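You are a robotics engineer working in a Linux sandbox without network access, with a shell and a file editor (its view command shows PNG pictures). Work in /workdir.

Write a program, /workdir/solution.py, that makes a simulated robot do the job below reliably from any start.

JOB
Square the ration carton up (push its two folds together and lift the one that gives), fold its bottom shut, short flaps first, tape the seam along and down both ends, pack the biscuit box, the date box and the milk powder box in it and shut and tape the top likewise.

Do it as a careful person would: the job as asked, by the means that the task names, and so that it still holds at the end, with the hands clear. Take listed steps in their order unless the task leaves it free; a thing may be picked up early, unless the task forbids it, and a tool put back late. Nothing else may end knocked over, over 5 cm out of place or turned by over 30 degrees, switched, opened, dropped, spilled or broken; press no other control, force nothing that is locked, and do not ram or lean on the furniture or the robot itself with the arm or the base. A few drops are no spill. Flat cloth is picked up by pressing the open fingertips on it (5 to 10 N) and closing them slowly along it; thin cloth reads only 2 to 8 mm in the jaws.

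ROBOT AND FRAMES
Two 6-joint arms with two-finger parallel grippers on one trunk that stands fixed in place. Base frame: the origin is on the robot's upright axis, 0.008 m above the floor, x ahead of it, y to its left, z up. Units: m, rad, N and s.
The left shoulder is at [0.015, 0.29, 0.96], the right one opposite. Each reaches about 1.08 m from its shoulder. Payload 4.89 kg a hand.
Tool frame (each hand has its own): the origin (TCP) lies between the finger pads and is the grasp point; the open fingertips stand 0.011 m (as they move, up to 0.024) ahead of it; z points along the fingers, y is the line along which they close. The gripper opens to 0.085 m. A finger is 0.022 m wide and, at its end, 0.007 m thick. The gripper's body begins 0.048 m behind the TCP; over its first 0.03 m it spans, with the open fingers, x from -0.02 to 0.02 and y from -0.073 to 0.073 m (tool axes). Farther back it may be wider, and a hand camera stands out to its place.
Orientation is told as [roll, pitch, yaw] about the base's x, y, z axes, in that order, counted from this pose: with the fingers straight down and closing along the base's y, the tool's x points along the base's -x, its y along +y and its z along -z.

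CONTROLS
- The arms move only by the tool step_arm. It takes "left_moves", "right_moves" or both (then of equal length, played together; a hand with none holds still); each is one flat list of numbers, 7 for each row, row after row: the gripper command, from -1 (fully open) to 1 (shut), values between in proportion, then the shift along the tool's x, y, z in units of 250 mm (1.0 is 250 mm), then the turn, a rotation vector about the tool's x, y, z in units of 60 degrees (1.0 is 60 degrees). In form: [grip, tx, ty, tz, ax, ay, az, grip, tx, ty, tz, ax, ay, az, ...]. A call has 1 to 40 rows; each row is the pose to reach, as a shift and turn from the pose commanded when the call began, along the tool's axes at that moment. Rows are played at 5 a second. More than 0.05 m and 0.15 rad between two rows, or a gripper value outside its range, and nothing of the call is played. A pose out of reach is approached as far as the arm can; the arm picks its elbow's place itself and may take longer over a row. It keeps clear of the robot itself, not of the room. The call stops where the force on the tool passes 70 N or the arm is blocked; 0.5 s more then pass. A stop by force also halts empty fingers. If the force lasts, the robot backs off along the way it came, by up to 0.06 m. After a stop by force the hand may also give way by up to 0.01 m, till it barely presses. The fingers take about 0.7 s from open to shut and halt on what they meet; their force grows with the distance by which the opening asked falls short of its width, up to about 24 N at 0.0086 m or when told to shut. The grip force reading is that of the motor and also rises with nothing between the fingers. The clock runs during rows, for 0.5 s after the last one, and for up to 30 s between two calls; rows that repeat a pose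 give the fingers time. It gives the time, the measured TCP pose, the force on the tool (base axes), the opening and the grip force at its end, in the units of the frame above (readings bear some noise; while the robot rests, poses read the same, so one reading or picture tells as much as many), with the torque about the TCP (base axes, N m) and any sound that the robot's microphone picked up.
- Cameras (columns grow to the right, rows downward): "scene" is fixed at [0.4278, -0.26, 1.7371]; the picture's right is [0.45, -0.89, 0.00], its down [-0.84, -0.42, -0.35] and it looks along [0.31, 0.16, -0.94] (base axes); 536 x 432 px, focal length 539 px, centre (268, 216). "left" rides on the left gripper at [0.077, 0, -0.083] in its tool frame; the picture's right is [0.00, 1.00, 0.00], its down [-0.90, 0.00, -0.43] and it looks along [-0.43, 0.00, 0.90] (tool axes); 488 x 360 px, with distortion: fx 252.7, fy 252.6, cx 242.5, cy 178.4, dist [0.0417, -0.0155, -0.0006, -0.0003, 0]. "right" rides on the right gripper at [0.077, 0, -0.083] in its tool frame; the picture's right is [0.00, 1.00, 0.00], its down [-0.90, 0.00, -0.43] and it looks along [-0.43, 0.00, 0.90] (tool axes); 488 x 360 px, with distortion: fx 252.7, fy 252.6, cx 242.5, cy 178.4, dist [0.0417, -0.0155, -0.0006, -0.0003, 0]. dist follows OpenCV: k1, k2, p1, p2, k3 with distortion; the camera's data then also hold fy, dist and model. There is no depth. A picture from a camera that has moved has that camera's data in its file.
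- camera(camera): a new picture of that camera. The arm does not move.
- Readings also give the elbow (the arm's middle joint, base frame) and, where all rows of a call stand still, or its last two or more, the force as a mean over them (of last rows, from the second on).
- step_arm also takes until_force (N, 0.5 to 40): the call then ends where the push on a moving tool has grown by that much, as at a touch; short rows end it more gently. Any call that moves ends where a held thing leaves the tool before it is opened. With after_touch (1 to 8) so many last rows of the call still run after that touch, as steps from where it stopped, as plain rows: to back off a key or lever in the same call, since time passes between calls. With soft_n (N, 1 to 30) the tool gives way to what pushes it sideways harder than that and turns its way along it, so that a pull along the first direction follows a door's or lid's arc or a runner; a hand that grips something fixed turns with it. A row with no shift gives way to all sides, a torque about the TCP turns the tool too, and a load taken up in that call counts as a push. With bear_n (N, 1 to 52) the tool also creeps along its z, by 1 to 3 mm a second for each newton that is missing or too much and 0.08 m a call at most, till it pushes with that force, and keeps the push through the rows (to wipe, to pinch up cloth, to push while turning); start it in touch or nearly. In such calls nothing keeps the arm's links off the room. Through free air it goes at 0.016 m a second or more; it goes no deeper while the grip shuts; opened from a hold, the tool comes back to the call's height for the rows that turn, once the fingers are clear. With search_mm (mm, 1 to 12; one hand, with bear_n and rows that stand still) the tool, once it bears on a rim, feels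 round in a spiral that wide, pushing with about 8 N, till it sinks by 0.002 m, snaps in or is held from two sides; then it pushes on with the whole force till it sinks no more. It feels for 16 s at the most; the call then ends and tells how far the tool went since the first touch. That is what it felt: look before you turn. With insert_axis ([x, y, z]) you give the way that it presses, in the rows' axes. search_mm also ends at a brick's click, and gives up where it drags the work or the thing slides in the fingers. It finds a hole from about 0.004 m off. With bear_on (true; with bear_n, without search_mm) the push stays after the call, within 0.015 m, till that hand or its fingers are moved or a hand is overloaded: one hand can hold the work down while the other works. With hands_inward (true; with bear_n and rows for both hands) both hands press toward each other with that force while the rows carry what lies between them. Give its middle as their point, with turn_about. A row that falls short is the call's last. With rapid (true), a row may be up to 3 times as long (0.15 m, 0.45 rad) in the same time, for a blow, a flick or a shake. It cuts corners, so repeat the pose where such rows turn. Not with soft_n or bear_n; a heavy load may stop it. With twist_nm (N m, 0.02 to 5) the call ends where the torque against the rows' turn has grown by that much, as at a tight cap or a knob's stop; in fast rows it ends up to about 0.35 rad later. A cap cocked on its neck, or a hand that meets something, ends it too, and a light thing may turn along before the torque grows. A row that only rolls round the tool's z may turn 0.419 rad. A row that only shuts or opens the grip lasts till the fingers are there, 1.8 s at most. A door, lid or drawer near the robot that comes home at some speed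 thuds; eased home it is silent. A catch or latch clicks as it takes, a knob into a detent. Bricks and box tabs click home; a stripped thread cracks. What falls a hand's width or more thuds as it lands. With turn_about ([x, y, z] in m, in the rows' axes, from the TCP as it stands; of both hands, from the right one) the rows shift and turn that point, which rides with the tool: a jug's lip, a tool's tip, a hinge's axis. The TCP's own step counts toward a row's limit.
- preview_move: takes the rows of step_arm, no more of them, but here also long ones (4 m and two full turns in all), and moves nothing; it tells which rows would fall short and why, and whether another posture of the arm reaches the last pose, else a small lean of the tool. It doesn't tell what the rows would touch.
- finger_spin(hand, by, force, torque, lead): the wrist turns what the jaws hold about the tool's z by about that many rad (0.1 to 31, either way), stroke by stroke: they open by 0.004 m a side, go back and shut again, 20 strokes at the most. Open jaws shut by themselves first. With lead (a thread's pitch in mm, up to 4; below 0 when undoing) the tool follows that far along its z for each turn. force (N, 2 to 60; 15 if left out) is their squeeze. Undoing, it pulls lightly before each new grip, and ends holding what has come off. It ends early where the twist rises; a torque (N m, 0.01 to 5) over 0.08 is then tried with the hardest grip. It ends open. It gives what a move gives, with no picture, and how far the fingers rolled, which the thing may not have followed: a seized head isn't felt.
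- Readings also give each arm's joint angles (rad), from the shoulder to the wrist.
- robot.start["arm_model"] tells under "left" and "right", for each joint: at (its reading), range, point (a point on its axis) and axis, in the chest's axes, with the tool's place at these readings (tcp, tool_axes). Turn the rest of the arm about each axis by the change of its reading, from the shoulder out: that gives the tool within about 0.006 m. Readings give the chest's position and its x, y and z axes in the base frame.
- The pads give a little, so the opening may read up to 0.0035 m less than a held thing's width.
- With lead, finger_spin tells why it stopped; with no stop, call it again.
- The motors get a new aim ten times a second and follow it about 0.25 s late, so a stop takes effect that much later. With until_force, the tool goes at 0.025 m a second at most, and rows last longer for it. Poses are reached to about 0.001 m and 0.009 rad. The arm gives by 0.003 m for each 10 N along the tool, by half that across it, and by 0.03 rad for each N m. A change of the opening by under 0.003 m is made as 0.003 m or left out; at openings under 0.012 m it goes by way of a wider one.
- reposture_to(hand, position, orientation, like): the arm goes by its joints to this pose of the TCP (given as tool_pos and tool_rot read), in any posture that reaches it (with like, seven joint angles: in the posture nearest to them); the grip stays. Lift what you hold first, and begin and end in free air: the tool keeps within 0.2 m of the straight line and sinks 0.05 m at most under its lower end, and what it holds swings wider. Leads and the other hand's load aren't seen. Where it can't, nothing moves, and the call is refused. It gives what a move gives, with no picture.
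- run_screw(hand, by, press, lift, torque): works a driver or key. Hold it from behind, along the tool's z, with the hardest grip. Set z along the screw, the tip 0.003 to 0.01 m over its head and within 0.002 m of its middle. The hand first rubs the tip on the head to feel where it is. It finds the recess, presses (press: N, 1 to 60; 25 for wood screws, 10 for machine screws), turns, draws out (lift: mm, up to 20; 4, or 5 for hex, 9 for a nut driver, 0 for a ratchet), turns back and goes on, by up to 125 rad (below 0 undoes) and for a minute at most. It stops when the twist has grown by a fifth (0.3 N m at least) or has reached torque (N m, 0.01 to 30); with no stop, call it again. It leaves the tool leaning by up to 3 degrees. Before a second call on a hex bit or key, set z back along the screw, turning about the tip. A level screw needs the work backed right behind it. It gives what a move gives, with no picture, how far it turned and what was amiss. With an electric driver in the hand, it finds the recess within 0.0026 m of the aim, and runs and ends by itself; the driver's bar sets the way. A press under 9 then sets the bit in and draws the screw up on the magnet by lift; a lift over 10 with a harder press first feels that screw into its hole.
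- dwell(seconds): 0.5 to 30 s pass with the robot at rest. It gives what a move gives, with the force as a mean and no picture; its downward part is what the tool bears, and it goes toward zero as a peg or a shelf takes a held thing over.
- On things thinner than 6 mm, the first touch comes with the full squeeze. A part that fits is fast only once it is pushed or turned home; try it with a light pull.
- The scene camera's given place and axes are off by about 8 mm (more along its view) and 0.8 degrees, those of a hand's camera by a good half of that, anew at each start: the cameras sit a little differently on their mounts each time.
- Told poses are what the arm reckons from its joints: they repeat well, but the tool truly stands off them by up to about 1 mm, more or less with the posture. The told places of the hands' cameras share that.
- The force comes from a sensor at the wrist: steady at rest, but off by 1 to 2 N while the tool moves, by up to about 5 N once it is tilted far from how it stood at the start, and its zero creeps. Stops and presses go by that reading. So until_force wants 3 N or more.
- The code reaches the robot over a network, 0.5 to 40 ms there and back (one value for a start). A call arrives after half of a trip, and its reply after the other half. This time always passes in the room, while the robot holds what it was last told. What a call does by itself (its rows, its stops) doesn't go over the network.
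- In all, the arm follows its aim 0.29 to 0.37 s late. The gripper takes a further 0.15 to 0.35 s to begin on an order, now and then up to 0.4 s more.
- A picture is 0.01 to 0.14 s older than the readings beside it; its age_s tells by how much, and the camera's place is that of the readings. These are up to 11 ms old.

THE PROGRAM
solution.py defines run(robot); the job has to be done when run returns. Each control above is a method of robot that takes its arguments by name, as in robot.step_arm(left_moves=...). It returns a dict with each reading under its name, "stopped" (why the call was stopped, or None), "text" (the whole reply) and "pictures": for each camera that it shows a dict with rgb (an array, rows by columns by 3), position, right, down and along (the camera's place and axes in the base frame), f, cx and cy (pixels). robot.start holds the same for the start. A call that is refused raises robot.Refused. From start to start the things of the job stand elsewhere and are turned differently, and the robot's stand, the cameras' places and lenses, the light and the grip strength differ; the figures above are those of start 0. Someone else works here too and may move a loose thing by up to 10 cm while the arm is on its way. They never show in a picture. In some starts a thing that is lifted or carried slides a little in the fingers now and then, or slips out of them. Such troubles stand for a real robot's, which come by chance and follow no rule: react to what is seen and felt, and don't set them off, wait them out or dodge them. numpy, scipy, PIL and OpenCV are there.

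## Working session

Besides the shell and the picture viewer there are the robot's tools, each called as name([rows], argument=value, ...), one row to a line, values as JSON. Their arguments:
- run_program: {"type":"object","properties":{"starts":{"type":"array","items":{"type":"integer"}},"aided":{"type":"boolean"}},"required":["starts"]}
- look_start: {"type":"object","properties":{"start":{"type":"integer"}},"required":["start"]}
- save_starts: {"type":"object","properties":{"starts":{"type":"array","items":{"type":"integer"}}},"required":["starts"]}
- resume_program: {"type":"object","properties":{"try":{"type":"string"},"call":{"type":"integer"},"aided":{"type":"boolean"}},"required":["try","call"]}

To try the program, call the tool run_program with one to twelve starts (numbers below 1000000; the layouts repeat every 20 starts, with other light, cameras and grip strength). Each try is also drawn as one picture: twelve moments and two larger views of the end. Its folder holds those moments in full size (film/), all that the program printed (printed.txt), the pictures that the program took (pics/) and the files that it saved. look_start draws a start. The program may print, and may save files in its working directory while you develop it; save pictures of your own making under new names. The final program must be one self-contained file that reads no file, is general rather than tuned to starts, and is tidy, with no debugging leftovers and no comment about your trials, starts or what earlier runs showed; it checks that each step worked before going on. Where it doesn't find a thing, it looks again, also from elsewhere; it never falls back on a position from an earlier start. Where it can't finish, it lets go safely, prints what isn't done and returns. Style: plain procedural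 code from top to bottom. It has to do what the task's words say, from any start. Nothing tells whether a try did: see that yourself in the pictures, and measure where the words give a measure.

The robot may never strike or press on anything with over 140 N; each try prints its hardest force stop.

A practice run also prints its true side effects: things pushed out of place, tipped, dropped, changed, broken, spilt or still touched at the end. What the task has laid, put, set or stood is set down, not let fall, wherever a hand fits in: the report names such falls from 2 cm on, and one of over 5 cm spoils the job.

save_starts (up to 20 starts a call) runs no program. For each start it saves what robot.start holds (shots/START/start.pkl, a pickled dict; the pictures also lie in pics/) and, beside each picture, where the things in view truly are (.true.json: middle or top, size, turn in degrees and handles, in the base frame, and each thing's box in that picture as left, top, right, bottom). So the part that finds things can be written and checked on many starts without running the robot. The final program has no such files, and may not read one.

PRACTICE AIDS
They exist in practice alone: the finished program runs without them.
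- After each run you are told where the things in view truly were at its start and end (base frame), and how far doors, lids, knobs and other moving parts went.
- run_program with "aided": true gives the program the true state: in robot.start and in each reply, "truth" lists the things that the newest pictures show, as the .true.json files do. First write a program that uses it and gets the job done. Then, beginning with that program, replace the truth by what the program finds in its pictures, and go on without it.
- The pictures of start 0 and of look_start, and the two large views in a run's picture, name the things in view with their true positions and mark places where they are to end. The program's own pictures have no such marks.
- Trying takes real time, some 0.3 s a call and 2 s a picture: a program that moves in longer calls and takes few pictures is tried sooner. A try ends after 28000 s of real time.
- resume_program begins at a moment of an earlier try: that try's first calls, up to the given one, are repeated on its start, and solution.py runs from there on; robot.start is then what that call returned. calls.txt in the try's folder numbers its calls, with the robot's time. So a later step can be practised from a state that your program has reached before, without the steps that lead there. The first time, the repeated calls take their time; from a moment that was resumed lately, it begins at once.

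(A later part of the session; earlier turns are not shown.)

```bash
cd /workdir && cat $(ls -d runs/* | tail -1)/log.txt | cut -c1-150 | head -70
```

```text
  88 === step 6 square_up t=201
  90 look_at [0.48, -0.06, 0.739] -88.0 bw=178 lw=2 L [-0.4, -0.5, 0.3] R [0.9, 0.6, -1.2]
  91 see carton [ 0.481 -0.146]  -88 h0.008 fit 0.75 ERR [-1. -2.] mm -0.5 deg bw=178 lw=2
  93 hover_over_flat [0.48, -0.06, 0.739] -88.0 bw=178 lw=2 L [-0.2, -0.3, 0.7] R [0.5, 0.2, -0.8]
  95 hover_over_flat [0.48, -0.06, 0.739] -88.0 bw=178 lw=2 L [-0.3, 0.1, 0.0] R [0.0, 0.2, -0.2]
  97 go [0.48, -0.06, 0.739] -88.0 bw=178 lw=2 L [-0.1, 0.2, 0.0] R [0.0, -0.1, -0.2]
  98 see carton [ 0.483 -0.144]  -88 h0.008 fit 0.52 ERR [-3.  0.] mm 0.5 deg bw=178 lw=2 rw=2
 100 push_folds_together [0.48, -0.06, 0.739] -88.0 bw=178 lw=2 rw=2 L [-0.2, -0.4, 0.5] R [0.8, 0.5, 0.1]
 102 approach [0.48, -0.06, 0.739] -88.0 bw=178 lw=2 rw=2 L [-0.3, 0.2, 0.3] R [0.2, -0.6, -0.7]
 104 nudge [0.48, -0.06, 0.739] -88.0 bw=178 lw=2 rw=2 L [-0.3, 0.7, 0.4] R [0.5, 0.7, -0.3]
 106 nudge [0.481, -0.06, 0.739] -88.0 bw=178 lw=2 rw=2 L [0.3, 2.1, 0.1] R [0.3, -1.9, -0.9]
 108 nudge [0.481, -0.06, 0.739] -88.0 bw=178 lw=2 rw=2 L [0.9, 16.1, 2.0] R [-0.7, -16.2, -1.0]
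 110 nudge [0.481, -0.06, 0.739] -88.0 bw=178 lw=2 rw=2 L [-1.4, 32.5, 4.2] R [0.0, -31.9, -0.9]
 110 press left+right 31.8/32 went 15.0 calls 6 [0.477 0.07  0.759] [ 0.488 -0.361  0.76 ]
 113 square_up [0.48, -0.058, 0.742] -88.0 bw=94 lw=86 rw=86 L [-0.3, 1.8, 14.5] R [0.1, -1.9, 0.1]
 114 STOP stopped in row 12 (left hand): the held thing left the tool; the commanded pose is now the measured one
 116 square_up [0.48, -0.06, 0.739] -89.0 bw=157 lw=23 rw=23 L [0.0, 0.2, 0.7] R [0.9, -0.4, -0.3]
 118 nudge [0.48, -0.06, 0.739] -89.0 bw=157 lw=23 rw=23 L [-0.3, 0.2, 0.2] R [0.2, 0.2, -0.5]
 120 nudge [0.48, -0.06, 0.739] -89.0 bw=157 lw=23 rw=23 L [0.4, -0.4, 0.1] R [0.0, -0.1, -1.2]
 122 go_home [0.48, -0.06, 0.739] -89.0 bw=157 lw=23 rw=23 L [-0.2, -0.6, 0.3] R [0.9, 0.5, -1.2]
 124 go_home [0.48, -0.06, 0.739] -89.0 bw=157 lw=23 rw=23 L [-0.1, -0.4, 0.4] R [0.5, -0.7, -0.5]
 126 square_up [0.48, -0.06, 0.739] -89.0 bw=157 lw=23 rw=23 L [-0.8, 0.0, 0.0] R [0.4, -1.3, 0.2]
 128 square_up [0.48, -0.06, 0.739] -89.0 bw=157 lw=23 rw=23 L [-1.2, -0.1, 0.2] R [0.1, -1.2, 0.0]
 130 square_up [0.48, -0.06, 0.739] -89.0 bw=157 lw=23 rw=23 L [-1.4, 0.2, -0.1] R [-0.1, -0.6, -0.3]
 132 square_up [0.48, -0.06, 0.739] -89.0 bw=157 lw=23 rw=23 L [-2.5, -1.3, 0.6] R [0.4, 0.4, 0.0]
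 134 square_up [0.48, -0.06, 0.739] -89.0 bw=157 lw=23 rw=23 L [-1.9, -0.5, 0.3] R [0.9, -0.1, -0.6]
 136 approach [0.48, -0.06, 0.739] -89.0 bw=157 lw=23 rw=23 L [-4.1, -1.7, -0.6] R [0.6, 0.3, -0.6]
 138 nudge [0.48, -0.06, 0.739] -89.0 bw=157 lw=23 rw=23 L [-3.5, -1.8, -0.8] R [0.7, 0.5, -0.5]
 140 nudge [0.48, -0.06, 0.739] -89.0 bw=157 lw=23 rw=23 L [-3.8, -1.2, 2.0] R [0.5, 0.4, 0.0]
 142 nudge [0.48, -0.06, 0.739] -89.0 bw=157 lw=23 rw=23 L [-4.1, 0.0, 9.2] R [0.2, 0.4, -0.8]
 144 nudge [0.48, -0.06, 0.739] -89.0 bw=157 lw=23 rw=23 L [-4.0, 0.2, 11.6] R [0.6, 0.2, -0.6]
 144 press left 12.2/12 went 12.5 calls 8 [ 0.352 -0.114  0.764]
 146 square_up [0.48, -0.06, 0.739] -89.0 bw=157 lw=23 rw=23 L [-4.0, -0.6, 11.5] R [0.3, -0.2, -0.6]
 148 square_up [0.48, -0.06, 0.739] -89.0 bw=157 lw=23 rw=23 L [-4.3, 0.2, 11.9] R [0.7, -0.5, -1.0]
 150 square_up [0.48, -0.06, 0.739] -89.0 bw=157 lw=23 rw=23 L [-4.9, -0.4, 12.0] R [-0.5, 0.7, -0.3]
 152 attempt [0.48, -0.06, 0.739] -89.0 bw=150 lw=30 rw=30 L [-3.7, -0.3, 11.8] R [0.6, -2.3, -0.5]
 154 attempt [0.48, -0.06, 0.739] -88.0 bw=125 lw=55 rw=55 L [-4.2, -0.4, 11.6] R [0.4, -1.9, 0.8]
 156 attempt [0.48, -0.06, 0.739] -88.0 bw=100 lw=80 rw=80 L [-4.3, -0.2, 11.6] R [0.0, -1.9, -0.6]
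 158 attempt [0.48, -0.06, 0.739] -88.0 bw=76 lw=104 rw=104 L [-4.4, -0.4, 11.7] R [0.6, -1.4, -0.9]
 160 attempt [0.48, -0.06, 0.739] -88.0 bw=52 lw=128 rw=128 L [-4.2, -0.4, 11.7] R [0.0, -0.9, 0.1]
 163 attempt [0.48, -0.06, 0.739] -88.0 bw=77 lw=103 rw=103 L [-4.0, -0.1, 11.9] R [1.1, 0.1, -1.5]
 165 attempt [0.48, -0.06, 0.739] -88.0 bw=100 lw=80 rw=80 L [-4.1, 0.2, 11.8] R [0.3, 0.1, 0.2]
 167 attempt [0.48, -0.06, 0.739] -88.0 bw=100 lw=80 rw=80 L [-3.5, 0.3, 11.8] R [1.0, 0.5, -0.6]
 169 nudge [0.48, -0.06, 0.739] -88.0 bw=100 lw=80 rw=80 L [-3.6, -0.1, 12.0] R [0.4, -0.5, -1.5]
 171 look_at [0.48, -0.06, 0.739] -88.0 bw=100 lw=80 rw=80 L [-4.2, -0.5, 11.8] R [-0.4, 0.6, -1.1]
 173 look_at [0.48, -0.06, 0.739] -88.0 bw=100 lw=80 rw=80 L [-3.9, -0.9, 11.4] R [0.3, 0.3, -0.9]
 175 look_at [0.48, -0.06, 0.739] -88.0 bw=100 lw=80 rw=80 L [-3.4, -0.3, 11.5] R [0.3, -0.1, -1.4]
 177 look_at [0.48, -0.06, 0.739] -88.0 bw=100 lw=80 rw=80 L [-4.0, -0.4, 11.6] R [0.3, -0.6, -1.3]
 178 see carton [ 0.478 -0.088]  -88 h0.177 fit 0.77 ERR [28. -2.] mm -0.5 deg bw=100 lw=80 rw=80
 178 see carton [ 0.542 -0.128]  -90 h0.008 fit 0.39 ERR [-19.  59.] mm -1.5 deg bw=100 lw=80 rw=80
 180 square_up [0.48, -0.06, 0.739] -88.0 bw=100 lw=80 rw=80 L [-3.6, 0.0, 11.5] R [0.0, 0.3, -0.9]
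 182 square_up [0.48, -0.06, 0.739] -88.0 bw=100 lw=80 rw=80 L [-4.3, -0.2, 12.1] R [0.4, 0.6, -0.6]
 184 square_up [0.48, -0.06, 0.739] -88.0 bw=100 lw=80 rw=80 L [-3.7, -0.1, 12.2] R [0.1, 0.4, 0.0]
 186 square_up [0.48, -0.06, 0.739] -88.0 bw=100 lw=80 rw=80 L [-4.1, -0.2, 11.7] R [0.0, -0.4, -0.3]
 188 square_up [0.48, -0.06, 0.739] -88.0 bw=100 lw=80 rw=80 L [-4.6, -0.8, 11.6] R [0.1, -1.0, -0.7]
 190 attempt [0.48, -0.06, 0.739] -88.0 bw=100 lw=80 rw=80 L [-3.3, -0.9, 11.2] R [0.3, -0.5, -0.2]
 192 attempt [0.48, -0.06, 0.739] -88.0 bw=87 lw=93 rw=93 L [-3.9, -0.4, 11.8] R [-0.2, -0.8, -0.8]
```

```bash
cd /workdir; wc -l p1.py p2.py p3.py; cat p1.py
```

```text
  590 p1.py
  230 p2.py
  599 p3.py
 1419 total
"""Square the ration carton up, shut and tape its bottom, pack three boxes, shut and tape its top.

A pose is a pair (TCP position, matrix of the tool's axes). A thing on the table is a block:
a dict of its foot's middle 'at', the level direction 'axis' of its length, and its 'size'.
"""
import collections
import contextlib
import itertools
import re

import cv2
import numpy as np
from scipy.spatial.transform import Rotation

UP = np.array([0.0, 0.0, 1.0])
SIDE = {'left': -1.0, 'right': 1.0}
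JOINT_RANGE = np.array([[-2.967, 2.967], [-1.658, 1.954], [0.2, 2.85], [-1.151, 4.764], [0.2, 2.94], [-3.054, 3.054]])
CAMERA_ON_TOOL = np.array([0.077, 0.0, -0.083])
ROUGH_TABLE_HEIGHT = 0.74
REAR_LIMIT = -0.21  # furniture may stand right behind the robot

# The carton: half lengths between its walls, and its outline in each way that it stands.
HALF_LENGTH, HALF_WIDTH, HALF_BOARD = 0.122, 0.087, 0.002
FLAT = (0.414, 0.272, 0.008)
TUBE = (0.248, 0.268, 0.177)
BOTTOM_OPEN = (0.248, 0.178, 0.271)
BOTTOM_SHUT = (0.248, 0.178, 0.189)
ON_END = (0.186, 0.178, 0.247)
TOP_OPEN = (0.248, 0.178, 0.187)
TOP_SHUT = (0.248, 0.178, 0.106)
BOXES = {'biscuit box': (0.12, 0.05, 0.036), 'date box': (0.09, 0.054, 0.032), 'milk powder box': (0.11, 0.052, 0.04)}
LEAFLET = (0.42, 0.193, 0.265)

# The tape gun's axes: toward its roller, toward its roll, along the roll's axle. Places count from the roller.
GUN_SIZE = (0.307, 0.125, 0.058)
GUN_MIDDLE = np.array([-0.1415, 0.0505, -0.029])
GUN_HUB = np.array([-0.1065, 0.0595, 0.025])
GUN_HANDLE = np.array([-0.232, 0.033, 0.0])
GUN_UPRIGHT, GUN_LEANING = -5, 55
GUN_SAGS_TO = 32

# The gun rests on its side plate or, after a fall, heeled over by 90 or 180 degrees. For each of these:
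# where it is gripped, how wide it is there, and at what heel it is set down again.
GUN_GRIP = {0: np.array([-0.192, 0.033, 0.003]), 90: np.array([-0.118, 0.027, -0.002]), 180: np.array([-0.204, 0.033, 0.0])}
GUN_GRIP_WIDTH = {0: 0.022, 90: 0.052, 180: 0.022}
GUN_RIGHTED_TO = {0: 0, 90: 40, 180: 95}

S = {}
THINGS = {}


# ---------------------------------------------------------------- geometry

def unit(v):
    return np.asarray(v, float) / np.linalg.norm(v)


def level(v):
    return unit([v[0], v[1], 0.0])


def turn(axis, degrees):
    return Rotation.from_rotvec(unit(axis) * np.radians(degrees)).as_matrix()


def heading(degrees):
    return np.array([np.cos(np.radians(degrees)), np.sin(np.radians(degrees)), 0.0])


def leftward(v):
    return np.array([-v[1], v[0], 0.0])


def angle_from(a, b):
    return np.degrees(np.arctan2(leftward(a) @ b, a @ b))


def lean(toward, degrees):
    """Straight down, leant toward a level direction."""
    return -UP * np.cos(np.radians(degrees)) + level(toward) * np.sin(np.radians(degrees))


def frame(z, y):
    z = unit(z)
    y = unit(y - z * (y @ z))
    return np.column_stack([np.cross(y, z), y, z])


def placed(point, axes, local):
    """The pose that puts this point of the tool at a point of the room."""
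    return point - axes @ np.array(local, float), axes


def shifted(pose, by):
    return pose[0] + by, pose[1]


def resting(point, axes, normal, opening=0.0):
    """The pose with the fingertips just touching a plane, their middle over the point."""
    n = np.abs(axes.T @ normal)
    return placed(point + normal * (0.011 * n[0] + (opening / 2 + 0.007) * n[1]), axes, [0, 0, 0.024])


def block(at, axis, size):
    return {'at': np.array([at[0], at[1], S['table']]), 'axis': axis, 'size': size}


def block_axes(thing):
    return np.column_stack([thing['axis'], leftward(thing['axis']), UP])


def footprint(thing):
    grid = np.array(list(itertools.product(np.linspace(-0.5, 0.5, 9), np.linspace(-0.5, 0.5, 7), [0])))
    return thing['at'] + (grid * thing['size']) @ block_axes(thing).T


def distance(points, thing):
    """How far points lie outside a block; below zero inside it. The leaflet's face leans back from its foot."""
    local = (points - thing['at']) @ block_axes(thing)
    length, width, height = thing['size']
    beyond = np.stack([abs(local[..., 0]) - length / 2, abs(local[..., 1]) - width / 2, local[..., 2] - height], -1)
    outside = np.linalg.norm(np.maximum(beyond, 0), axis=-1) + np.minimum(beyond.max(-1), 0)
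    if thing['size'] == LEAFLET:
        return np.maximum(outside, 0.5 * local[..., 2] - 0.866 * (local[..., 1] + width / 2))
    return outside


def obstacles(*left_out):
    return [thing for name, thing in THINGS.items() if name not in (*left_out, *S['load'].values())]


def gun_hold(slant, slide=0.0, heel=0):
    """The tool's pose in the axes of the gun that it holds."""
    return GUN_GRIP[heel] + [slide, 0, 0], turn(heading(0), heel) @ frame(lean(heading(0), slant), heading(-90))


def on_held_gun(points, pose, hold):
    """Where points of the gun are in the room."""
    return pose[0] + (points - hold[0]) @ hold[1] @ pose[1].T


# ---------------------------------------------------------------- the arms' reach and bulk

def other(hand):
    return 'left' if hand == 'right' else 'right'


def shoulder(hand):
    return np.array([0.06, -0.42 * SIDE[hand], 0.96])


def joints(hand, pose):
    """The joint angles for a pose in the arm's usual posture, or None."""
    side, z = SIDE[hand], pose[1][:, 2]
    wrist = pose[0] - 0.242 * z - shoulder(hand)
    radius = np.hypot(wrist[0], wrist[1])
    if radius < 0.16:
        return None
    swing = np.arctan2(wrist[1], wrist[0]) - side * np.arcsin(0.134 / radius)
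    ahead = heading(np.degrees(swing))
    link = unit(np.cross(z, leftward(ahead)))
    out, up = (wrist - 0.1 * link) @ ahead, wrist[2] - 0.1 * link[2]
    cosine = (out ** 2 + up ** 2 - 0.425 ** 2 - 0.392 ** 2) / (2 * 0.425 * 0.392)
    if abs(cosine) > 1:
        return None
    elbow = np.arccos(cosine)
    lift = np.arctan2(out, up) - np.arctan2(0.392 * np.sin(elbow), 0.425 + 0.392 * cosine)
    bend = (lift + elbow + np.arctan2(link[2], link @ ahead) + 1.33) % (2 * np.pi) - 1.33
    tilt = np.arccos(np.clip(side * z @ leftward(ahead), -1, 1))
    roll = side * np.arctan2(np.cross(-link, pose[1][:, 0]) @ z, -link @ pose[1][:, 0])
    return np.array([side * swing, lift, elbow, bend, tilt, roll])


def balls(a, b, radius, count):
    return np.column_stack([np.linspace(a, b, count), np.full(count, radius)])


def arm_balls(hand, pose, load=None):
    """The arm, and the fingers or their load if named, as rows of x, y, z, radius; None out of reach."""
    q = joints(hand, pose)
    if q is None:
        return None
    p, (x, y, z) = pose[0], pose[1].T
    ahead = heading(np.degrees(SIDE[hand] * q[0]))
    aside = SIDE[hand] * leftward(ahead)
    elbow = shoulder(hand) + 0.425 * (np.sin(q[1]) * ahead + np.cos(q[1]) * UP)
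    forearm = elbow + 0.392 * (np.sin(q[1] + q[2]) * ahead + np.cos(q[1] + q[2]) * UP)
    camera = p + pose[1] @ CAMERA_ON_TOOL
    parts = [balls(shoulder(hand) + 0.138 * aside, elbow + 0.138 * aside, 0.055, 8), balls(elbow, forearm, 0.042, 9),
             balls(forearm - 0.013 * aside, forearm + 0.134 * aside, 0.046, 4),
             balls(p - 0.262 * z, p - 0.11 * z, 0.046, 5),
             balls(p - 0.055 * z - 0.05 * y, p - 0.055 * z + 0.05 * y, 0.022, 4), balls(camera, camera, 0.02, 1)]
    if load:
        parts.append(balls(p + 0.005 * z - 0.04 * y, p + 0.005 * z + 0.04 * y, 0.015, 4))
    if load in BOXES:
        parts.append(balls(p - 0.04 * x, p + 0.04 * x, 0.035, 3))
    if load == 'tape gun':
        places = on_held_gun(np.array([[0, 0, 0], [-0.28, 0.033, 0], GUN_HUB * [1, 1, 0]]), pose, S['hold'])
        parts += [balls(places[0], places[1], 0.028, 8), balls(places[2], places[2], 0.062, 1)]
    return np.vstack(parts)


def arms_apart(a, b):
    """The gap between two arms. The robot keeps a wider berth around their upper links."""
    gaps = np.linalg.norm(a[:, None, :3] - b[None, :, :3], axis=2) - a[:, None, 3] - b[None, :, 3]
    return min(gaps.min() + 0.01, gaps[:8].min() - 0.025, gaps[:, :8].min() - 0.025)


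def room(hand, pose, load=None, others=(), other_arm=None):
    """The arm's least distance from its joints' limits, itself, the table, the robot's stand and mast and the others."""
    arm = arm_balls(hand, pose, load)
    if arm is None:
        return -1.0
    points, q = arm[:, :3], joints(hand, pose)
    gaps = [points[:, 2] - S['table'], points[:, 0] - REAR_LIMIT, np.maximum(points[:, 0] - 0.18, points[:, 2] - 0.82),
            np.hypot(points[:, 0] + 0.13, points[:, 1]) - 0.08, *(distance(points, thing) for thing in others)]
    from_pillar = np.linalg.norm(np.maximum(points[16] - shoulder(hand), [-1, -1, 0])) - 0.157
    least = min((np.min(gaps, axis=0) - arm[:, 3]).min(), from_pillar, arms_apart(arm[:8], arm[21:31]) - 0.017,
                0.1 * q[2] ** 2, 0.3 * min(*(q - JOINT_RANGE[:, 0]), *(JOINT_RANGE[:, 1] - q)))
    return least if other_arm is None else min(least, arms_apart(arm, other_arm))


# ---------------------------------------------------------------- moving

def require(condition, trouble):
    if not condition:
        raise RuntimeError(trouble)


def measured(hand):
    reply = S['reply']
    axes = Rotation.from_euler('xyz', reply[hand + '_tool_rot']).as_matrix() @ np.diag([-1.0, 1.0, -1.0])
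    return np.array(reply[hand + '_tool_pos']), axes


def tare(*hands):
    for hand in hands:
        S['zero'][hand] = np.array(S['reply'][hand + '_wrist_force'])


def push(ways):
    """How hard the hands push along their ways, over their last reading in free air."""
    return np.mean([(S['zero'][hand] - S['reply'][hand + '_wrist_force']) @ way for hand, way in ways.items()])


def rows(hand, poses):
    start, axes = S[hand]
    numbers = []
    for position, orientation in poses:
        numbers += [1 - 2 * S['opening'][hand] / 0.085, *(axes.T @ (position - start) / 0.25),
                    *(Rotation.from_matrix(axes.T @ orientation).as_rotvec() / np.radians(60))]
    return [float(number) for number in numbers]


def play(paths, until_force=None):
    """Move each hand through its list of poses. Tells whether a touch ended the move."""
    options = {'until_force': until_force} if until_force else {}
    done = 0
    while done < len(next(iter(paths.values()))):
        part = {hand: poses[done:done + 40] for hand, poses in paths.items()}
        reply = S['reply'] = S['robot'].step_arm(**{hand + '_moves': rows(hand, part[hand]) for hand in part}, **options)
        S['heard'].update(re.findall(r'\w+', ' '.join(re.findall(r'heard: (.*)', reply['text']))))
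        stop = reply['stopped']
        for hand in SIDE:
            if stop or hand + ' hand out of reach' in reply['text']:
                S[hand] = measured(hand)
            elif hand in part:
                S[hand] = part[hand][-1]
        if not stop:
            require(all(np.linalg.norm(S[h][0] - part[h][-1][0]) < 0.01 for h in part), 'a pose was out of reach')
            done += 40
        elif 'left the tool' in stop:
            done += max(int(re.search(r'row (\d+)', stop).group(1)) - 2, 0)
        else:
            require(until_force and 'limit' not in stop and 'blocked' not in stop, stop)
            return True
        for hand, load in S['load'].items():
            if load and not holding(hand):
                S['load'][hand] = None
                raise RuntimeError('the %s slipped out of the fingers' % load)
    return False


def holding(hand):
    width, force = S['reply'][hand + '_grip_width'], S['reply'][hand + '_gripper_force']
    return force > 2 if S['opening'][hand] > 0 else width > 0.0015


def move(goals, step=0.04, until_force=None):
    """Move each hand straight to its pose, by at most this step a row."""
    turns = {hand: Rotation.from_matrix(S[hand][1].T @ goal[1]).as_rotvec() for hand, goal in goals.items()}
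    count = 1 + int(max(max(np.linalg.norm(goals[h][0] - S[h][0]) / step, np.linalg.norm(turns[h]) / 0.13) for h in goals))
    return play({h: [(S[h][0] + (goals[h][0] - S[h][0]) * t, S[h][1] @ Rotation.from_rotvec(turns[h] * t).as_matrix())
                     for t in np.arange(1, count + 1) / count] for h in goals}, until_force)


def nudge(shifts, step=0.04, until_force=None):
    return move({hand: shifted(S[hand], by) for hand, by in shifts.items()}, step, until_force)


def approach(goals):
    require(not move(goals, 0.005, 7), 'the fingers met something on their way')


def grip(openings):
    S['opening'].update(openings)
    play({hand: [S[hand]] for hand in openings})


def touch_down(hand, depth, force=4):
    return nudge({hand: -depth * UP}, 0.002, force)


def press(ways, force, reach=0.025):
    """Creep the hands along their ways till they push with this force."""
    gone = 0.0
    for _ in range(25):
        missing = force - push(ways)
        if abs(missing) < 0.7 + 0.06 * force:
            return
        step = np.clip(missing * 0.00035, -0.005, 0.005)
        gone += step
        require(abs(gone) < reach, 'a hand did not find the surface that it was to press on')
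        nudge({hand: way * step for hand, way in ways.items()}, 0.002)


def leg(hand, start, goal):
    """Poses on a straight line, with the last joint rolling evenly within its range."""
    ends = joints(hand, start), joints(hand, goal)
    if ends[0] is None or ends[1] is None:
        return None
    pivot = np.cross(start[1][:, 2], goal[1][:, 2]) + 1e-9
    tilt = np.arctan2(np.linalg.norm(pivot), start[1][:, 2] @ goal[1][:, 2])
    spin = tilt + abs(ends[1][5] - ends[0][5]) + abs(ends[1][0] - ends[0][0])
    count = 1 + int(max(np.linalg.norm(goal[0] - start[0]) / 0.035, spin / 0.11))
    poses = [start]
    for t in np.arange(1, count + 1) / count:
        position, axes = start[0] + (goal[0] - start[0]) * t, turn(pivot, np.degrees(tilt) * t) @ start[1]
        q = joints(hand, (position, axes))
        if q is None:
            return None
        axes = axes @ turn(UP, np.degrees(SIDE[hand] * (ends[0][5] + (ends[1][5] - ends[0][5]) * t - q[5])))
        if Rotation.from_matrix(poses[-1][1].T @ axes).magnitude() > 0.148:
            return None
        poses.append((position, axes))
    return poses[1:]


def home(hand):
    return np.array([0.42, -0.05 - 0.5 * SIDE[hand], 1.2]), frame(-UP, heading(90))


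def surroundings(hand):
    idle = other(hand)
    return S['load'][hand] or 'fingers', obstacles(), arm_balls(idle, S[idle], S['load'][idle] or 'fingers')


def go(hand, goal):
    """Travel through free air, by the first of some routes that keeps clear of everything."""
    start, around = S[hand], surroundings(hand)
    wanted = min(0.03, room(hand, start, *around), room(hand, goal, *around)) - 0.004
    routes = [[]]
    for back, height in itertools.product((0, 0.06, -0.08), S['table'] + np.array([0.16, 0.26, 0.36, 0.46, 0.56])):
        a, b = (shifted(pose, max(height - pose[0][2], 0.01) * UP + back * level(shoulder(hand) - pose[0])) for pose in (start, goal))
        routes += [[a], [b], [a, b]]
    detours = home(hand), shifted(home(hand), [0.15, 0.25 * SIDE[hand], 0])
    routes += [route[:1] + [detour] + route[1:] for detour in detours for route in routes]
    best, best_room = None, min(wanted, 0.0) - 0.004
    for route in routes:
        legs = [leg(hand, a, b) for a, b in zip([start] + route, route + [goal])]
        if all(legs):
            path = sum(legs, [])
            least = min(room(hand, pose, *around) for pose in path)
            if least > best_room:
                best, best_room = path, least
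            if least >= wanted:
                break
    require(best, 'no clear way for the %s hand' % hand)
    play({hand: best + [goal]})
    if np.linalg.norm(measured(hand)[0] - goal[0]) > 0.0015:
        S[hand] = measured(hand)[0], goal[1]
        move({hand: goal})


def go_home(*hands):
    for hand in hands:
        if np.linalg.norm(S[hand][0] - home(hand)[0]) > 0.01:
            go(hand, home(hand))


# ---------------------------------------------------------------- seeing

def picture(camera):
    """A new picture, with its brightness and its tint (log red over green, green over blue) freed of the cast."""
    pic = dict(S['robot'].camera(camera=camera)['pictures'][camera])
    pic['position'] = pic['position'] + (measured(camera)[1] if camera in SIDE else np.eye(3)) @ S['mount'][camera]
    logs = np.log(cv2.GaussianBlur(pic['rgb'].astype(np.float32), (0, 0), 0.8) + 8)
    tint = logs[..., :2] - logs[..., 1:]
    if camera not in S['cast']:
        lit = tint[(pic['rgb'].max(2) > 50) & (pic['rgb'].max(2) < 245)]
        S['cast'][camera] = np.zeros(2)
        for spread in (0.25, 0.12, 0.08):
            S['cast'][camera] = np.median(lit[np.linalg.norm(lit - S['cast'][camera], axis=1) < spread], axis=0)
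    pic['tint'], pic['light'] = tint - S['cast'][camera], logs[..., 0].copy()
    return pic


def project(pic, points):
    d = points - pic['position']
    depth = np.maximum(d @ pic['along'], 1e-3)
    x, y = d @ pic['right'] / depth, d @ pic['down'] / depth
    if 'dist' in pic:
        k1, k2, p1, p2, k3 = pic['dist']
        r2 = np.minimum(x * x + y * y, 2.5)
        radial = 1 + r2 * (k1 + r2 * (k2 + r2 * k3))
        x, y = x * radial + 2 * p1 * x * y + p2 * (r2 + 2 * x * x), y * radial + p1 * (r2 + 2 * y * y) + 2 * p2 * x * y
    return pic['f'] * x + pic['cx'], pic.get('fy', pic['f']) * y + pic['cy']


def sample(pic, image, points, outside=0.0):
    """The image's values where a two-way array of points shows in the picture."""
    u, v = (np.clip(w, -9, 9999).astype(np.float32) for w in project(pic, points))
    return cv2.remap(image.astype(np.float32), u, v, cv2.INTER_LINEAR, borderValue=outside)


def plane(middle, axis, half, cell):
    """A level grid of points; its columns run along the axis."""
    marks = np.arange(-int(half / cell), int(half / cell) + 1) * cell
    return middle + marks[None, :, None] * axis + marks[:, None, None] * leftward(axis)


def colour(pic, name):
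    """Where the picture has a thing's colour, from 0 to 1. A box's white label counts as the box."""
    a, b = pic['tint'][..., 0], pic['tint'][..., 1]
    if name == 'carton':
        return np.clip((a + b - 0.16) / 0.2, 0, 1) * ((b < 2.8 * a) & (b > 0.6 * a))
    if name == 'tape gun':
        return (a > 0.25) & (b < 0.45 * a)
    mask = {'biscuit box': (b > 0.42) & (b > 3 * abs(a)), 'date box': (a < -0.15) & (b > 0.1),
            'milk powder box': (a < -0.12) & (b < -0.2) & (b < 0.45 * a - 0.1)}[name].astype(np.uint8)
    mask = cv2.morphologyEx(mask, cv2.MORPH_CLOSE, np.ones((5, 5), np.uint8))
    for contour in cv2.findContours(mask, cv2.RETR_EXTERNAL, cv2.CHAIN_APPROX_SIMPLE)[0]:
        cv2.fillConvexPoly(mask, cv2.convexHull(contour), 1)
    return mask


def ring_contrast(cover, length, width, ring):
    """At each cell, the cover just inside a rectangle about it less the cover just outside. Sizes are in cells."""
    shapes = [(2 * round(length / 2) + 1 + 2 * more, 2 * round(width / 2) + 1 + 2 * more) for more in (-ring, 0, ring)]
    sums = [cv2.boxFilter(cover, -1, shape, normalize=False, borderType=cv2.BORDER_CONSTANT) for shape in shapes]
    areas = np.prod(shapes, axis=1)
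    return (sums[1] - sums[0]) / (areas[1] - areas[0]) - (sums[2] - sums[1]) / (areas[2] - areas[1])


def fit_outline(pic, mask, guess, reach, spread, heights):
    """The block near the guess whose outline at these heights fits the mask best, with a 'fit' from 0 to 1."""
    length, width, _ = guess['size']
    coarse = min(width / 10, 0.008)
    best = guess
    for ring, within, angles, slacks in ((2, reach, np.arange(-spread, spread + 1, 5), [0]),
                                         (10, 2 * coarse, np.arange(-4, 4.1, 0.5) if spread else [0], range(-6, 7, 2))):
        around, best, cell = best, {'fit': -np.inf}, 2 * coarse / ring
        for angle in angles:
            axis = turn(UP, angle) @ around['axis']
            points = plane(block(around['at'], axis, None)['at'], axis, within + length / 2 + 4 * coarse, cell)
            cover = np.min([sample(pic, mask, points + height * UP, 0.5) for height in heights], axis=0)
            cover = cv2.GaussianBlur(cover, (0, 0), 0.2 * ring)
            beyond = np.linalg.norm((points - around['at'])[..., :2], axis=-1) > within
            for slack in slacks:
                fit = ring_contrast(cover, length / cell + slack, width / cell + slack, ring) - beyond
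                peak = np.unravel_index(fit.argmax(), fit.shape)
                if fit[peak] > best['fit']:
                    best = dict(block(points[peak], axis, guess['size']), fit=fit[peak])
    return best


def see_gun(pic, near, reach):
    """The gun, from the red hub of its roll and its red handle."""
    mask, height = colour(pic, 'tape gun'), GUN_HUB[2] - GUN_MIDDLE[2]
    hub = fit_outline(pic, mask, block(near, heading(0), (0.068, 0.068, height)), reach, 0, [height])
    angles = np.arange(0, 360, 0.5)
    grid = GUN_HANDLE - GUN_HUB + list(itertools.product(np.linspace(-0.04, 0.05, 10), np.linspace(-0.014, 0.014, 9), [0]))
    cover = sample(pic, mask, np.array([hub['at'] + height * UP + grid @ turn(UP, a).T for a in angles])).mean(1)
    weights = np.maximum(cover - 0.5 * cover.max(), 1e-9) * (np.cos(np.radians(angles - angles[cover.argmax()])) > 0.9)
    gun = block(hub['at'], unit(weights @ [heading(a) for a in angles]), GUN_SIZE)
    gun['at'] += block_axes(gun) @ ((GUN_MIDDLE - GUN_HUB) * [1, 1, 0])
    return dict(gun, heel=0, fit=min(hub['fit'] + 0.1, cover.max()))


def see_fallen_gun(pic, near, reach):
    """The gun on edge or upside down, from its red handle and from where its brown roll shows."""
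    handle = fit_outline(pic, colour(pic, 'tape gun'), block(near, heading(0), (0.112, 0.027, 0.04)), reach, 90, [0.035])
    arc = np.array([heading(angle) for angle in range(-150, -29, 10)])
    on_edge = 90, 0.086, 0, 0.13, 0.053 * arc @ turn(heading(0), 90) + [0.035, 0, 0.053]
    upside_down = 180, 0.097, -0.0175, 0.065, 0.046 * arc + [0.035, -0.009, 0.05]
    guns = []
    for axis, (heel, ahead, aside, height, roll) in itertools.product((handle['axis'], -handle['axis']), (on_edge, upside_down)):
        gun = block(handle['at'] + ahead * axis + aside * leftward(axis), axis, (*GUN_SIZE[:2], height))
        cover = sample(pic, colour(pic, 'carton'), gun['at'] + roll[None] @ block_axes(gun).T).mean()
        guns.append(dict(gun, heel=heel, fit=(handle['fit'] + 0.2) * cover))
    return max(guns, key=lambda gun: gun['fit'])


def see_hold(pic):
    """How the gun has swung and slid in the fingers, from the rim of its red hub."""
    mask = cv2.GaussianBlur(colour(pic, 'tape gun').astype(np.float32), (0, 0), 2)
    rings = GUN_HUB + np.multiply.outer([0.0337, 0.0367], [heading(angle) for angle in range(0, 360, 6)])
    pose = measured('right')

    def fit(hold):
        covers = (sample(pic, mask, on_held_gun(rings + [0, aside, 0], pose, hold), 0.5) for aside in np.arange(-8, 9) / 1000)
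        return max(np.mean(inner - outer) for inner, outer in covers)

    best = max(itertools.starmap(gun_hold, itertools.product(range(10, 70), np.arange(-20, 21, 2) / 1000)), key=fit)
    return best if fit(best) > 0.2 else None


def see_leaflet(pic, carton):
    """The leaflet behind the carton, from its two rows of four brown drawings on blank paper."""
    columns, lines = np.array([-0.153, -0.051, 0.051, 0.153]), np.array([0.22, 0.635])
    drawings = [*itertools.product([*(columns - 0.028), *(columns + 0.028)], lines),
                *itertools.product(columns, [*(lines - 0.075), *(lines + 0.075)])]
    paper = [*itertools.product(columns, [0.04, 0.42, 0.85]), *itertools.product([-0.25, -0.21, -0.102, 0, 0.102, 0.21, 0.25], lines)]
    mask = np.clip(pic['tint'].min(2) / 0.15, 0, 1)
    cv2.fillConvexPoly(mask, cv2.convexHull(np.column_stack(project(pic, footprint(carton))).astype(np.int32)), 0)
    mask = cv2.GaussianBlur(mask, (0, 0), 2)
    feet = plane(carton['at'] + 0.3 * leftward(carton['axis']), carton['axis'], 0.25, 0.005)
    best = {'fit': -np.inf}
    for angle in np.arange(-40, 41, 1.5):
        axis = turn(UP, angle) @ carton['axis']
        slope = 0.15 * leftward(axis) + LEAFLET[2] * UP
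        brown, blank = (np.mean([sample(pic, mask, feet + x * axis + v * slope) for x, v in spots], axis=0)
                        for spots in (drawings, paper))
        fit = 1.3 * (brown - blank)
        if fit.max() > best['fit']:
            foot = feet[np.unravel_index(fit.argmax(), fit.shape)]
            best = dict(block(foot + LEAFLET[1] / 2 * leftward(axis), axis, LEAFLET), fit=fit.max())
    return best


def see(pic, name, guess, reach):
    """The thing as this picture shows it within reach of the guess, or None."""
    height = guess['size'][2]
    if name == 'tape gun':
        found = see_gun(pic, guess['at'], reach + 0.04)
        if found['fit'] < 0.5:
            found = max(found, see_fallen_gun(pic, guess['at'], reach + 0.1), key=lambda gun: gun['fit'])
    elif name == 'leaflet':
        found = see_leaflet(pic, THINGS['carton'])
    elif name == 'carton':
        found = fit_outline(pic, colour(pic, name), guess, reach, 60 if guess['size'] == FLAT else 40, [height])
    else:
        found = fit_outline(pic, colour(pic, name), dict(guess, size=BOXES[name]), reach, 90, [0, BOXES[name][2]])
    on_table = 'table top' not in S or distance(found['at'], S['table top']) < 0.05
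    return found if found['fit'] > 0.35 and on_table else None


def edge_lengths(pic, points):
    """For each row of a grid on the table, over how many cells a straight edge runs along it and is in view."""
    light = sample(pic, pic['light'], points)
    shown = cv2.erode(sample(pic, np.ones_like(pic['light']), points), np.ones((5, 5))) > 0.99
    across, along = (cv2.blur(cv2.Sobel(light, -1, *order), (9, 1)) / 8 for order in ((0, 1), (1, 0)))
    sharp = abs(across) > 1.6 * cv2.blur(abs(across), (1, 11)) + 0.004
    edge = cv2.dilate((sharp & (abs(across) > 3 * abs(along))).astype(np.uint8), np.ones((2, 1)))
    return (edge * shown).sum(1), shown.sum(1)


def see_table(pics):
    """The table's top as a block: out from the things on it to the first long edge, or as far as it is in view."""
    cell, half = 0.004, 0.9
    leaflet = THINGS['leaflet']
    middle = (THINGS['carton']['at'] + leaflet['at']) / 2
    places = np.array([thing['at'] for thing in THINGS.values()]) - middle

    def edge(out, width):
        first = (places @ out).max() + 0.02
        marks = np.arange(first, half, cell)
        points = middle + marks[:, None, None] * out + np.arange(-width, width, cell)[None, :, None] * leftward(out)
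        lengths = np.array([edge_lengths(pic, points) for pic in pics])
        share = (lengths[:, 0] / np.maximum(lengths[:, 1], 0.3 / cell)).max(0)
        ends = (share > max(0.55, 0.8 * share.max())) | (lengths[:, 1].max(0) < 0.15 / cell) | (marks == marks[-1])
        return share.max(), marks[ends.argmax()]

    turns = [turn(UP, angle) @ leaflet['axis'] for angle in np.arange(-16, 16.1, 0.4)]
    right = max(turns, key=lambda axis: edge(-leftward(axis), 0.45)[0] + edge(leftward(axis), 0.6)[0])
    back = leftward(right)
    to_right, to_left, to_back, to_front = (edge(*way)[1] for way in ((right, 0.25), (-right, 0.25), (back, 0.6), (-back, 0.45)))
    to_back = min(to_back, (footprint(leaflet) @ back).max() - middle @ back)
    centre = middle + right * (to_right - to_left) / 2 + back * (to_back - to_front) / 2
    return block(centre, right, (to_right + to_left, to_back + to_front, 1.0))
```

```bash
cd /workdir; cat p2.py
```

```text
# ---------------------------------------------------------------- the poses of the job

def viewpoint(hand, thing, axes=None):
    """The hand's camera straight over the thing, or as near to that as the arm reaches, its rows along one of the axes."""
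    length, width, height = thing['size']
    eye = thing['at'] + (height + 0.2 + 0.58 * max(width, 0.65 * length)) * UP
    for back in np.arange(0, 0.3, 0.02):
        poses = [placed(eye + back * level(shoulder(hand) - eye), frame(lean(leftward(y), 17), y), CAMERA_ON_TOOL)
                 for y in axes or (thing['axis'], -thing['axis'])]
        poses = [pose for pose in poses if room(hand, pose, *surroundings(hand)) > 0.015]
        if poses:
            return min(poses, key=lambda pose: abs(joints(hand, pose)[5]))
    raise RuntimeError('the %s hand cannot get its camera over the place' % hand)


def flat_pose(hand, flat, out, height, tilt=0):
    """The fingertips' inner edges this far out from the flat carton's middle."""
    outward = SIDE[hand] * flat['axis']
    return placed(flat['at'] + out * outward + height * UP, frame(lean(-outward, tilt), -leftward(outward)), [-0.011, 0, 0.022])


def fold_pose(hand, flat, angle, push=0.0):
    """The left fingers at the fold that stays; the right ones at the fold that rises, then on the wall under it."""
    if hand == 'left':
        return flat_pose(hand, flat, FLAT[0] / 2 - push, 0.0015, np.interp(angle, [35, 70], [0, 20]))
    out = np.interp(angle, [90, 100], [0.17, 0.15]) * np.cos(np.radians(angle))
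    height = np.interp(angle, [50, 90], [0.17, 0.155]) * np.sin(np.radians(angle)) - np.interp(angle, [90, 135], [0.006, 0])
    return flat_pose(hand, flat, FLAT[0] / 2 - 0.17 + out - push, height)


def pin_pose(flat, out, height):
    """The left fingers in the carton's near mouth, over the flap that lies on the table."""
    inward = leftward(flat['axis'])
    point = flat['at'] - 0.035 * flat['axis'] - out * inward + height * UP
    return placed(point, frame(lean(inward, np.interp(out, [0.12, 0.16], [45, 25])), -flat['axis']), [0.011, 0, 0.022])


def roll_pose(hand, middle, across, half, angle):
    """The fingertips on a wall, half a span from the carton's middle, turned about the line between the hands."""
    outward = SIDE[hand] * across
    axes = turn(across, angle) @ frame(lean(-outward, 40), -leftward(outward))
    return placed(middle + half * outward, axes, [-0.011, 0, 0.019])


def rim(carton):
    """The middle between the creases of the upper short flaps."""
    return carton['at'] + (0.184 if carton['size'] in (BOTTOM_OPEN, BOTTOM_SHUT) else 0.101) * UP


def carry_pose(hand, carton, lift):
    """The fingers around an upright short flap. A standing carton's axis points to the left hand's end."""
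    return rim(carton) - SIDE[hand] * HALF_LENGTH * carton['axis'] + (0.068 + lift) * UP, frame(-UP, carton['axis'])


def flap_point(hinge, out, angle, radius, gap):
    """A point over the outer face of a flap that is folded in by this angle, and that face's normal."""
    folding = turn(leftward(out), -angle)
    return hinge + folding @ (radius * UP + (HALF_BOARD + gap) * out), folding @ out


def flap_pose(carton, flap, angle, gap=0.0):
    """The fingers on one of the four flaps, or pinching the near corner of the right one."""
    near, right = carton['axis'], leftward(carton['axis'])
    short, long = rim(carton), rim(carton) + 2 * HALF_BOARD * UP
    if flap == 'near':
        point, normal = flap_point(short + HALF_LENGTH * near, near, angle, np.interp(angle, [0, 90], [0.06, 0.04]), gap)
        return resting(point, frame(lean(-near, np.interp(angle, [0, 70], [15, 45])), -right), normal)
    if flap == 'far':
        radius = np.interp(angle, [40, 90], [0.068, 0.0795])
        point, _ = flap_point(short - HALF_LENGTH * near - 0.011 * right, -near, angle, radius, gap)
        return placed(point, frame(lean(right, 10), near), [-0.011, -0.0425, 0.011])
    if flap == 'right':
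        point, normal = flap_point(long + HALF_WIDTH * right - 0.03 * near, right, angle, 0.06, gap)
        return resting(point, frame(lean(-right, 30), near), normal)
    if flap == 'left':
        radius = np.interp(angle, [40, 90], [0.07, 0.062])
        point, _ = flap_point(long - HALF_WIDTH * right + 0.055 * near, -right, angle, radius, gap)
        return placed(point, frame(lean(-near, 20), -right), [0.011, 0.025, 0.021])
    point, _ = flap_point(long + HALF_WIDTH * right + 0.105 * near, right, angle, 0.075, -HALF_BOARD)
    return placed(point, turn(near, angle) @ frame(lean(-near, 40), -right), [0, 0, gap])


def steady_pose(carton, gap):
    """The left fingers on the shut carton, beside the seam."""
    near, right = carton['axis'], leftward(carton['axis'])
    return resting(rim(carton) + (0.006 + gap) * UP - 0.06 * right + 0.03 * near, frame(lean(right, 40), near), UP)


def gun_pose(roller, axes, hold):
    return roller + axes @ hold[0], axes @ hold[1]


def lying_gun_pose(gun, gap=0.0, lift=0.0, righted=False):
    """The fingers on the gun as it rests on the table, or as it is righted there; or this gap short of it."""
    tilt, slant, swivel = S['gun grasp']
    heel = GUN_RIGHTED_TO[gun['heel']] if righted else gun['heel']
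    axes = block_axes(gun) @ turn(heading(0), -heel)
    middle = gun['at'] + (abs(axes[2]) @ GUN_SIZE / 2 + 0.025 * np.radians(abs(tilt)) + lift) * UP
    position, tool = gun_pose(middle - axes @ (GUN_MIDDLE * [1, 1, 0]), axes, gun_hold(slant, heel=gun['heel']))
    tool = turn(UP, swivel) @ turn(gun['axis'], tilt) @ tool
    return position + gap * (-tool[:, 2] if heel or tilt else UP), tool


def tape_pose(carton, along, height, tilt):
    """The gun's roller this far from the middle of the seam, its handle tilted toward the near end."""
    near = carton['axis']
    forward, axle = lean(-near, tilt), leftward(near)
    axes = np.column_stack([forward, np.cross(axle, forward), axle])
    return gun_pose(rim(carton) + along * near + (0.006 + height) * UP, axes, S['hold'])


def box_pose(box, tilt, lift):
    """The fingers across a box, a little past its middle, so that it hangs centred under the hand's bulk."""
    point = box['at'] + 0.01 * box['axis'] + (box['size'][2] - 0.008 + lift) * UP
    return point, frame(lean(box['axis'], tilt), leftward(box['axis']))


def berth(carton, size, along):
    """A box lying across the floor of the carton."""
    across = leftward(carton['axis'])
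    return {'at': carton['at'] + along * carton['axis'] + 0.008 * across + 0.008 * UP, 'axis': across, 'size': size}


# ---------------------------------------------------------------- choosing places

def grown(thing, by_length, by_width):
    length, width, height = thing['size']
    return dict(thing, size=(length + 2 * by_length, width + 2 * by_width, height))


def clearances(thing, others=(), overhang=0.0):
    """How far a thing stands from the table's edges, the leaflet, the tape gun and each of the others."""
    points = footprint(thing)
    yield overhang - distance(points, S['table top']).max()
    for neighbour in (THINGS['leaflet'], grown(THINGS['tape gun'], 0.02, 0.02), *others):
        yield distance(points, neighbour).min()


def gun_clearances(gun):
    points = footprint(gun)
    return -distance(points, S['table top']).max(), *(distance(points, thing).min() for thing in obstacles())


def exceed(gaps, margin):
    return all(gap > margin for gap in gaps)


def offset(a, b):
    """How far the ends of a carton have to go from one place to the other."""
    return np.linalg.norm(a['at'] - b['at']) + 0.2 * np.linalg.norm(a['axis'] - b['axis'])


def between(a, b, share):
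    axis = turn(UP, share * angle_from(a['axis'], b['axis'])) @ a['axis']
    return block(a['at'] + share * (b['at'] - a['at']), axis, a['size'])


def places_near(thing, step, reach, angles):
    """Places around a thing, the nearest first."""
    marks = np.arange(-reach, reach + step / 2, step)
    axes = [turn(UP, angle) @ thing['axis'] for angle in angles]
    places = [block(thing['at'] + [x, y, 0], axis, thing['size']) for x, y, axis in itertools.product(marks, marks, axes)]
    return sorted(places, key=lambda place: offset(place, thing))


def squaring_poses(flat):
    """The tightest moments from squaring to carrying: the left pose, the right pose and the right hand's load."""
    tube = block(flat['at'] - HALF_WIDTH * flat['axis'], -flat['axis'], BOTTOM_OPEN)
    for angle in (3, 90, 145):
        yield pin_pose(flat, 0.12, 0.02), fold_pose('right', flat, angle), None
    yield pin_pose(flat, 0.14, 0.033), home('right'), None
    yield pin_pose(flat, 0.165, 0.06), home('right'), None
    yield fold_pose('left', flat, 3), fold_pose('right', flat, 3), None
    for height, angle in ((0.089, 40), (0.136, -50), (0.21, -50)):
        yield *(roll_pose(hand, tube['at'] + height * UP, flat['axis'], 0.16, angle) for hand in SIDE), None
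    yield *(carry_pose(hand, tube, 0.07) for hand in SIDE), None


def closing_poses(site):
    """The same for shutting, taping, turning over and packing."""
    for size in (TOP_OPEN, BOTTOM_OPEN):
        carton = dict(site, size=size)
        for height in (-0.053, 0.05):
            yield flap_pose(carton, 'left', 90), tape_pose(carton, -0.149, height, GUN_UPRIGHT), 'tape gun'
        yield flap_pose(carton, 'left', 90), tape_pose(carton, -0.01, 0.012, GUN_UPRIGHT), None
        yield steady_pose(carton, 0), tape_pose(carton, 0.145, -0.05, GUN_LEANING), None
        yield steady_pose(carton, 0), tape_pose(carton, 0.145, 0.012, GUN_UPRIGHT), None
        yield flap_pose(carton, 'near', 0, 0.02), flap_pose(carton, 'far', 0, 0.02), 'fingers'
        yield flap_pose(carton, 'corner', 0, 0.06), flap_pose(carton, 'far', 90), None
        yield flap_pose(carton, 'corner', 62, 0.06), flap_pose(carton, 'right', 62), None
        yield flap_pose(carton, 'left', 30), flap_pose(carton, 'right', 90), None
        yield *(carry_pose(hand, carton, 0.07) for hand in SIDE), None
    for height, angle in ((0.124, 40), (0.054, -50), (0.21, -50)):
        yield *(roll_pose(hand, site['at'] + height * UP, leftward(site['axis']), 0.13, angle) for hand in SIDE), None
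    yield box_pose(berth(site, BOXES['date box'], -0.04), 0, 0), home('right'), None


def site_gaps(site, poses):
    """The gaps that are left around the carton and the arms at a site."""
    fixed = obstacles('carton', *BOXES)
    yield from clearances(site, overhang=0.01)
    for left, right, load in poses(site):
        yield room('left', left, None, fixed)
        yield room('right', right, load, fixed, arm_balls('left', left))
    if site['size'] == FLAT:
        links = arm_balls('left', pin_pose(site, 0.12, 0.004))[:21]
        yield (distance(links[:, :3], dict(site, size=(FLAT[0], *TUBE[1:]))) - links[:, 3]).min()


def low_parts(site, poses):
    """The patches of the table where the hands come lower than a box is high."""
    parts = np.vstack([arm_balls(hand, pose, load if hand == 'right' and load else 'fingers')
                       for *pair, load in poses(site) for hand, pose in zip(SIDE, pair)])
    return [block(part, site['axis'], (2 * part[3] + 0.01, 2 * part[3] + 0.01, 1.0))
            for part in parts if part[2] - part[3] < S['table'] + 0.055]


def find_site(wish, poses):
    """The place nearest to the wish that leaves ample room for these poses, or else the one that leaves most."""
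    best, margin = wish, -0.03
    for step, reach, angles in ((0.02, 0.3, range(-30, 31, 10)), (0.005, 0.03, range(-8, 9, 2))):
        for site in places_near(best, step, reach, angles):
            if exceed(site_gaps(site, poses), margin + 0.001):
                best, margin = site, min(site_gaps(site, poses))
                if margin > 0.022:
                    return best
    require(margin > -0.005, 'there is no room on the table to work on the carton')
    return best
```

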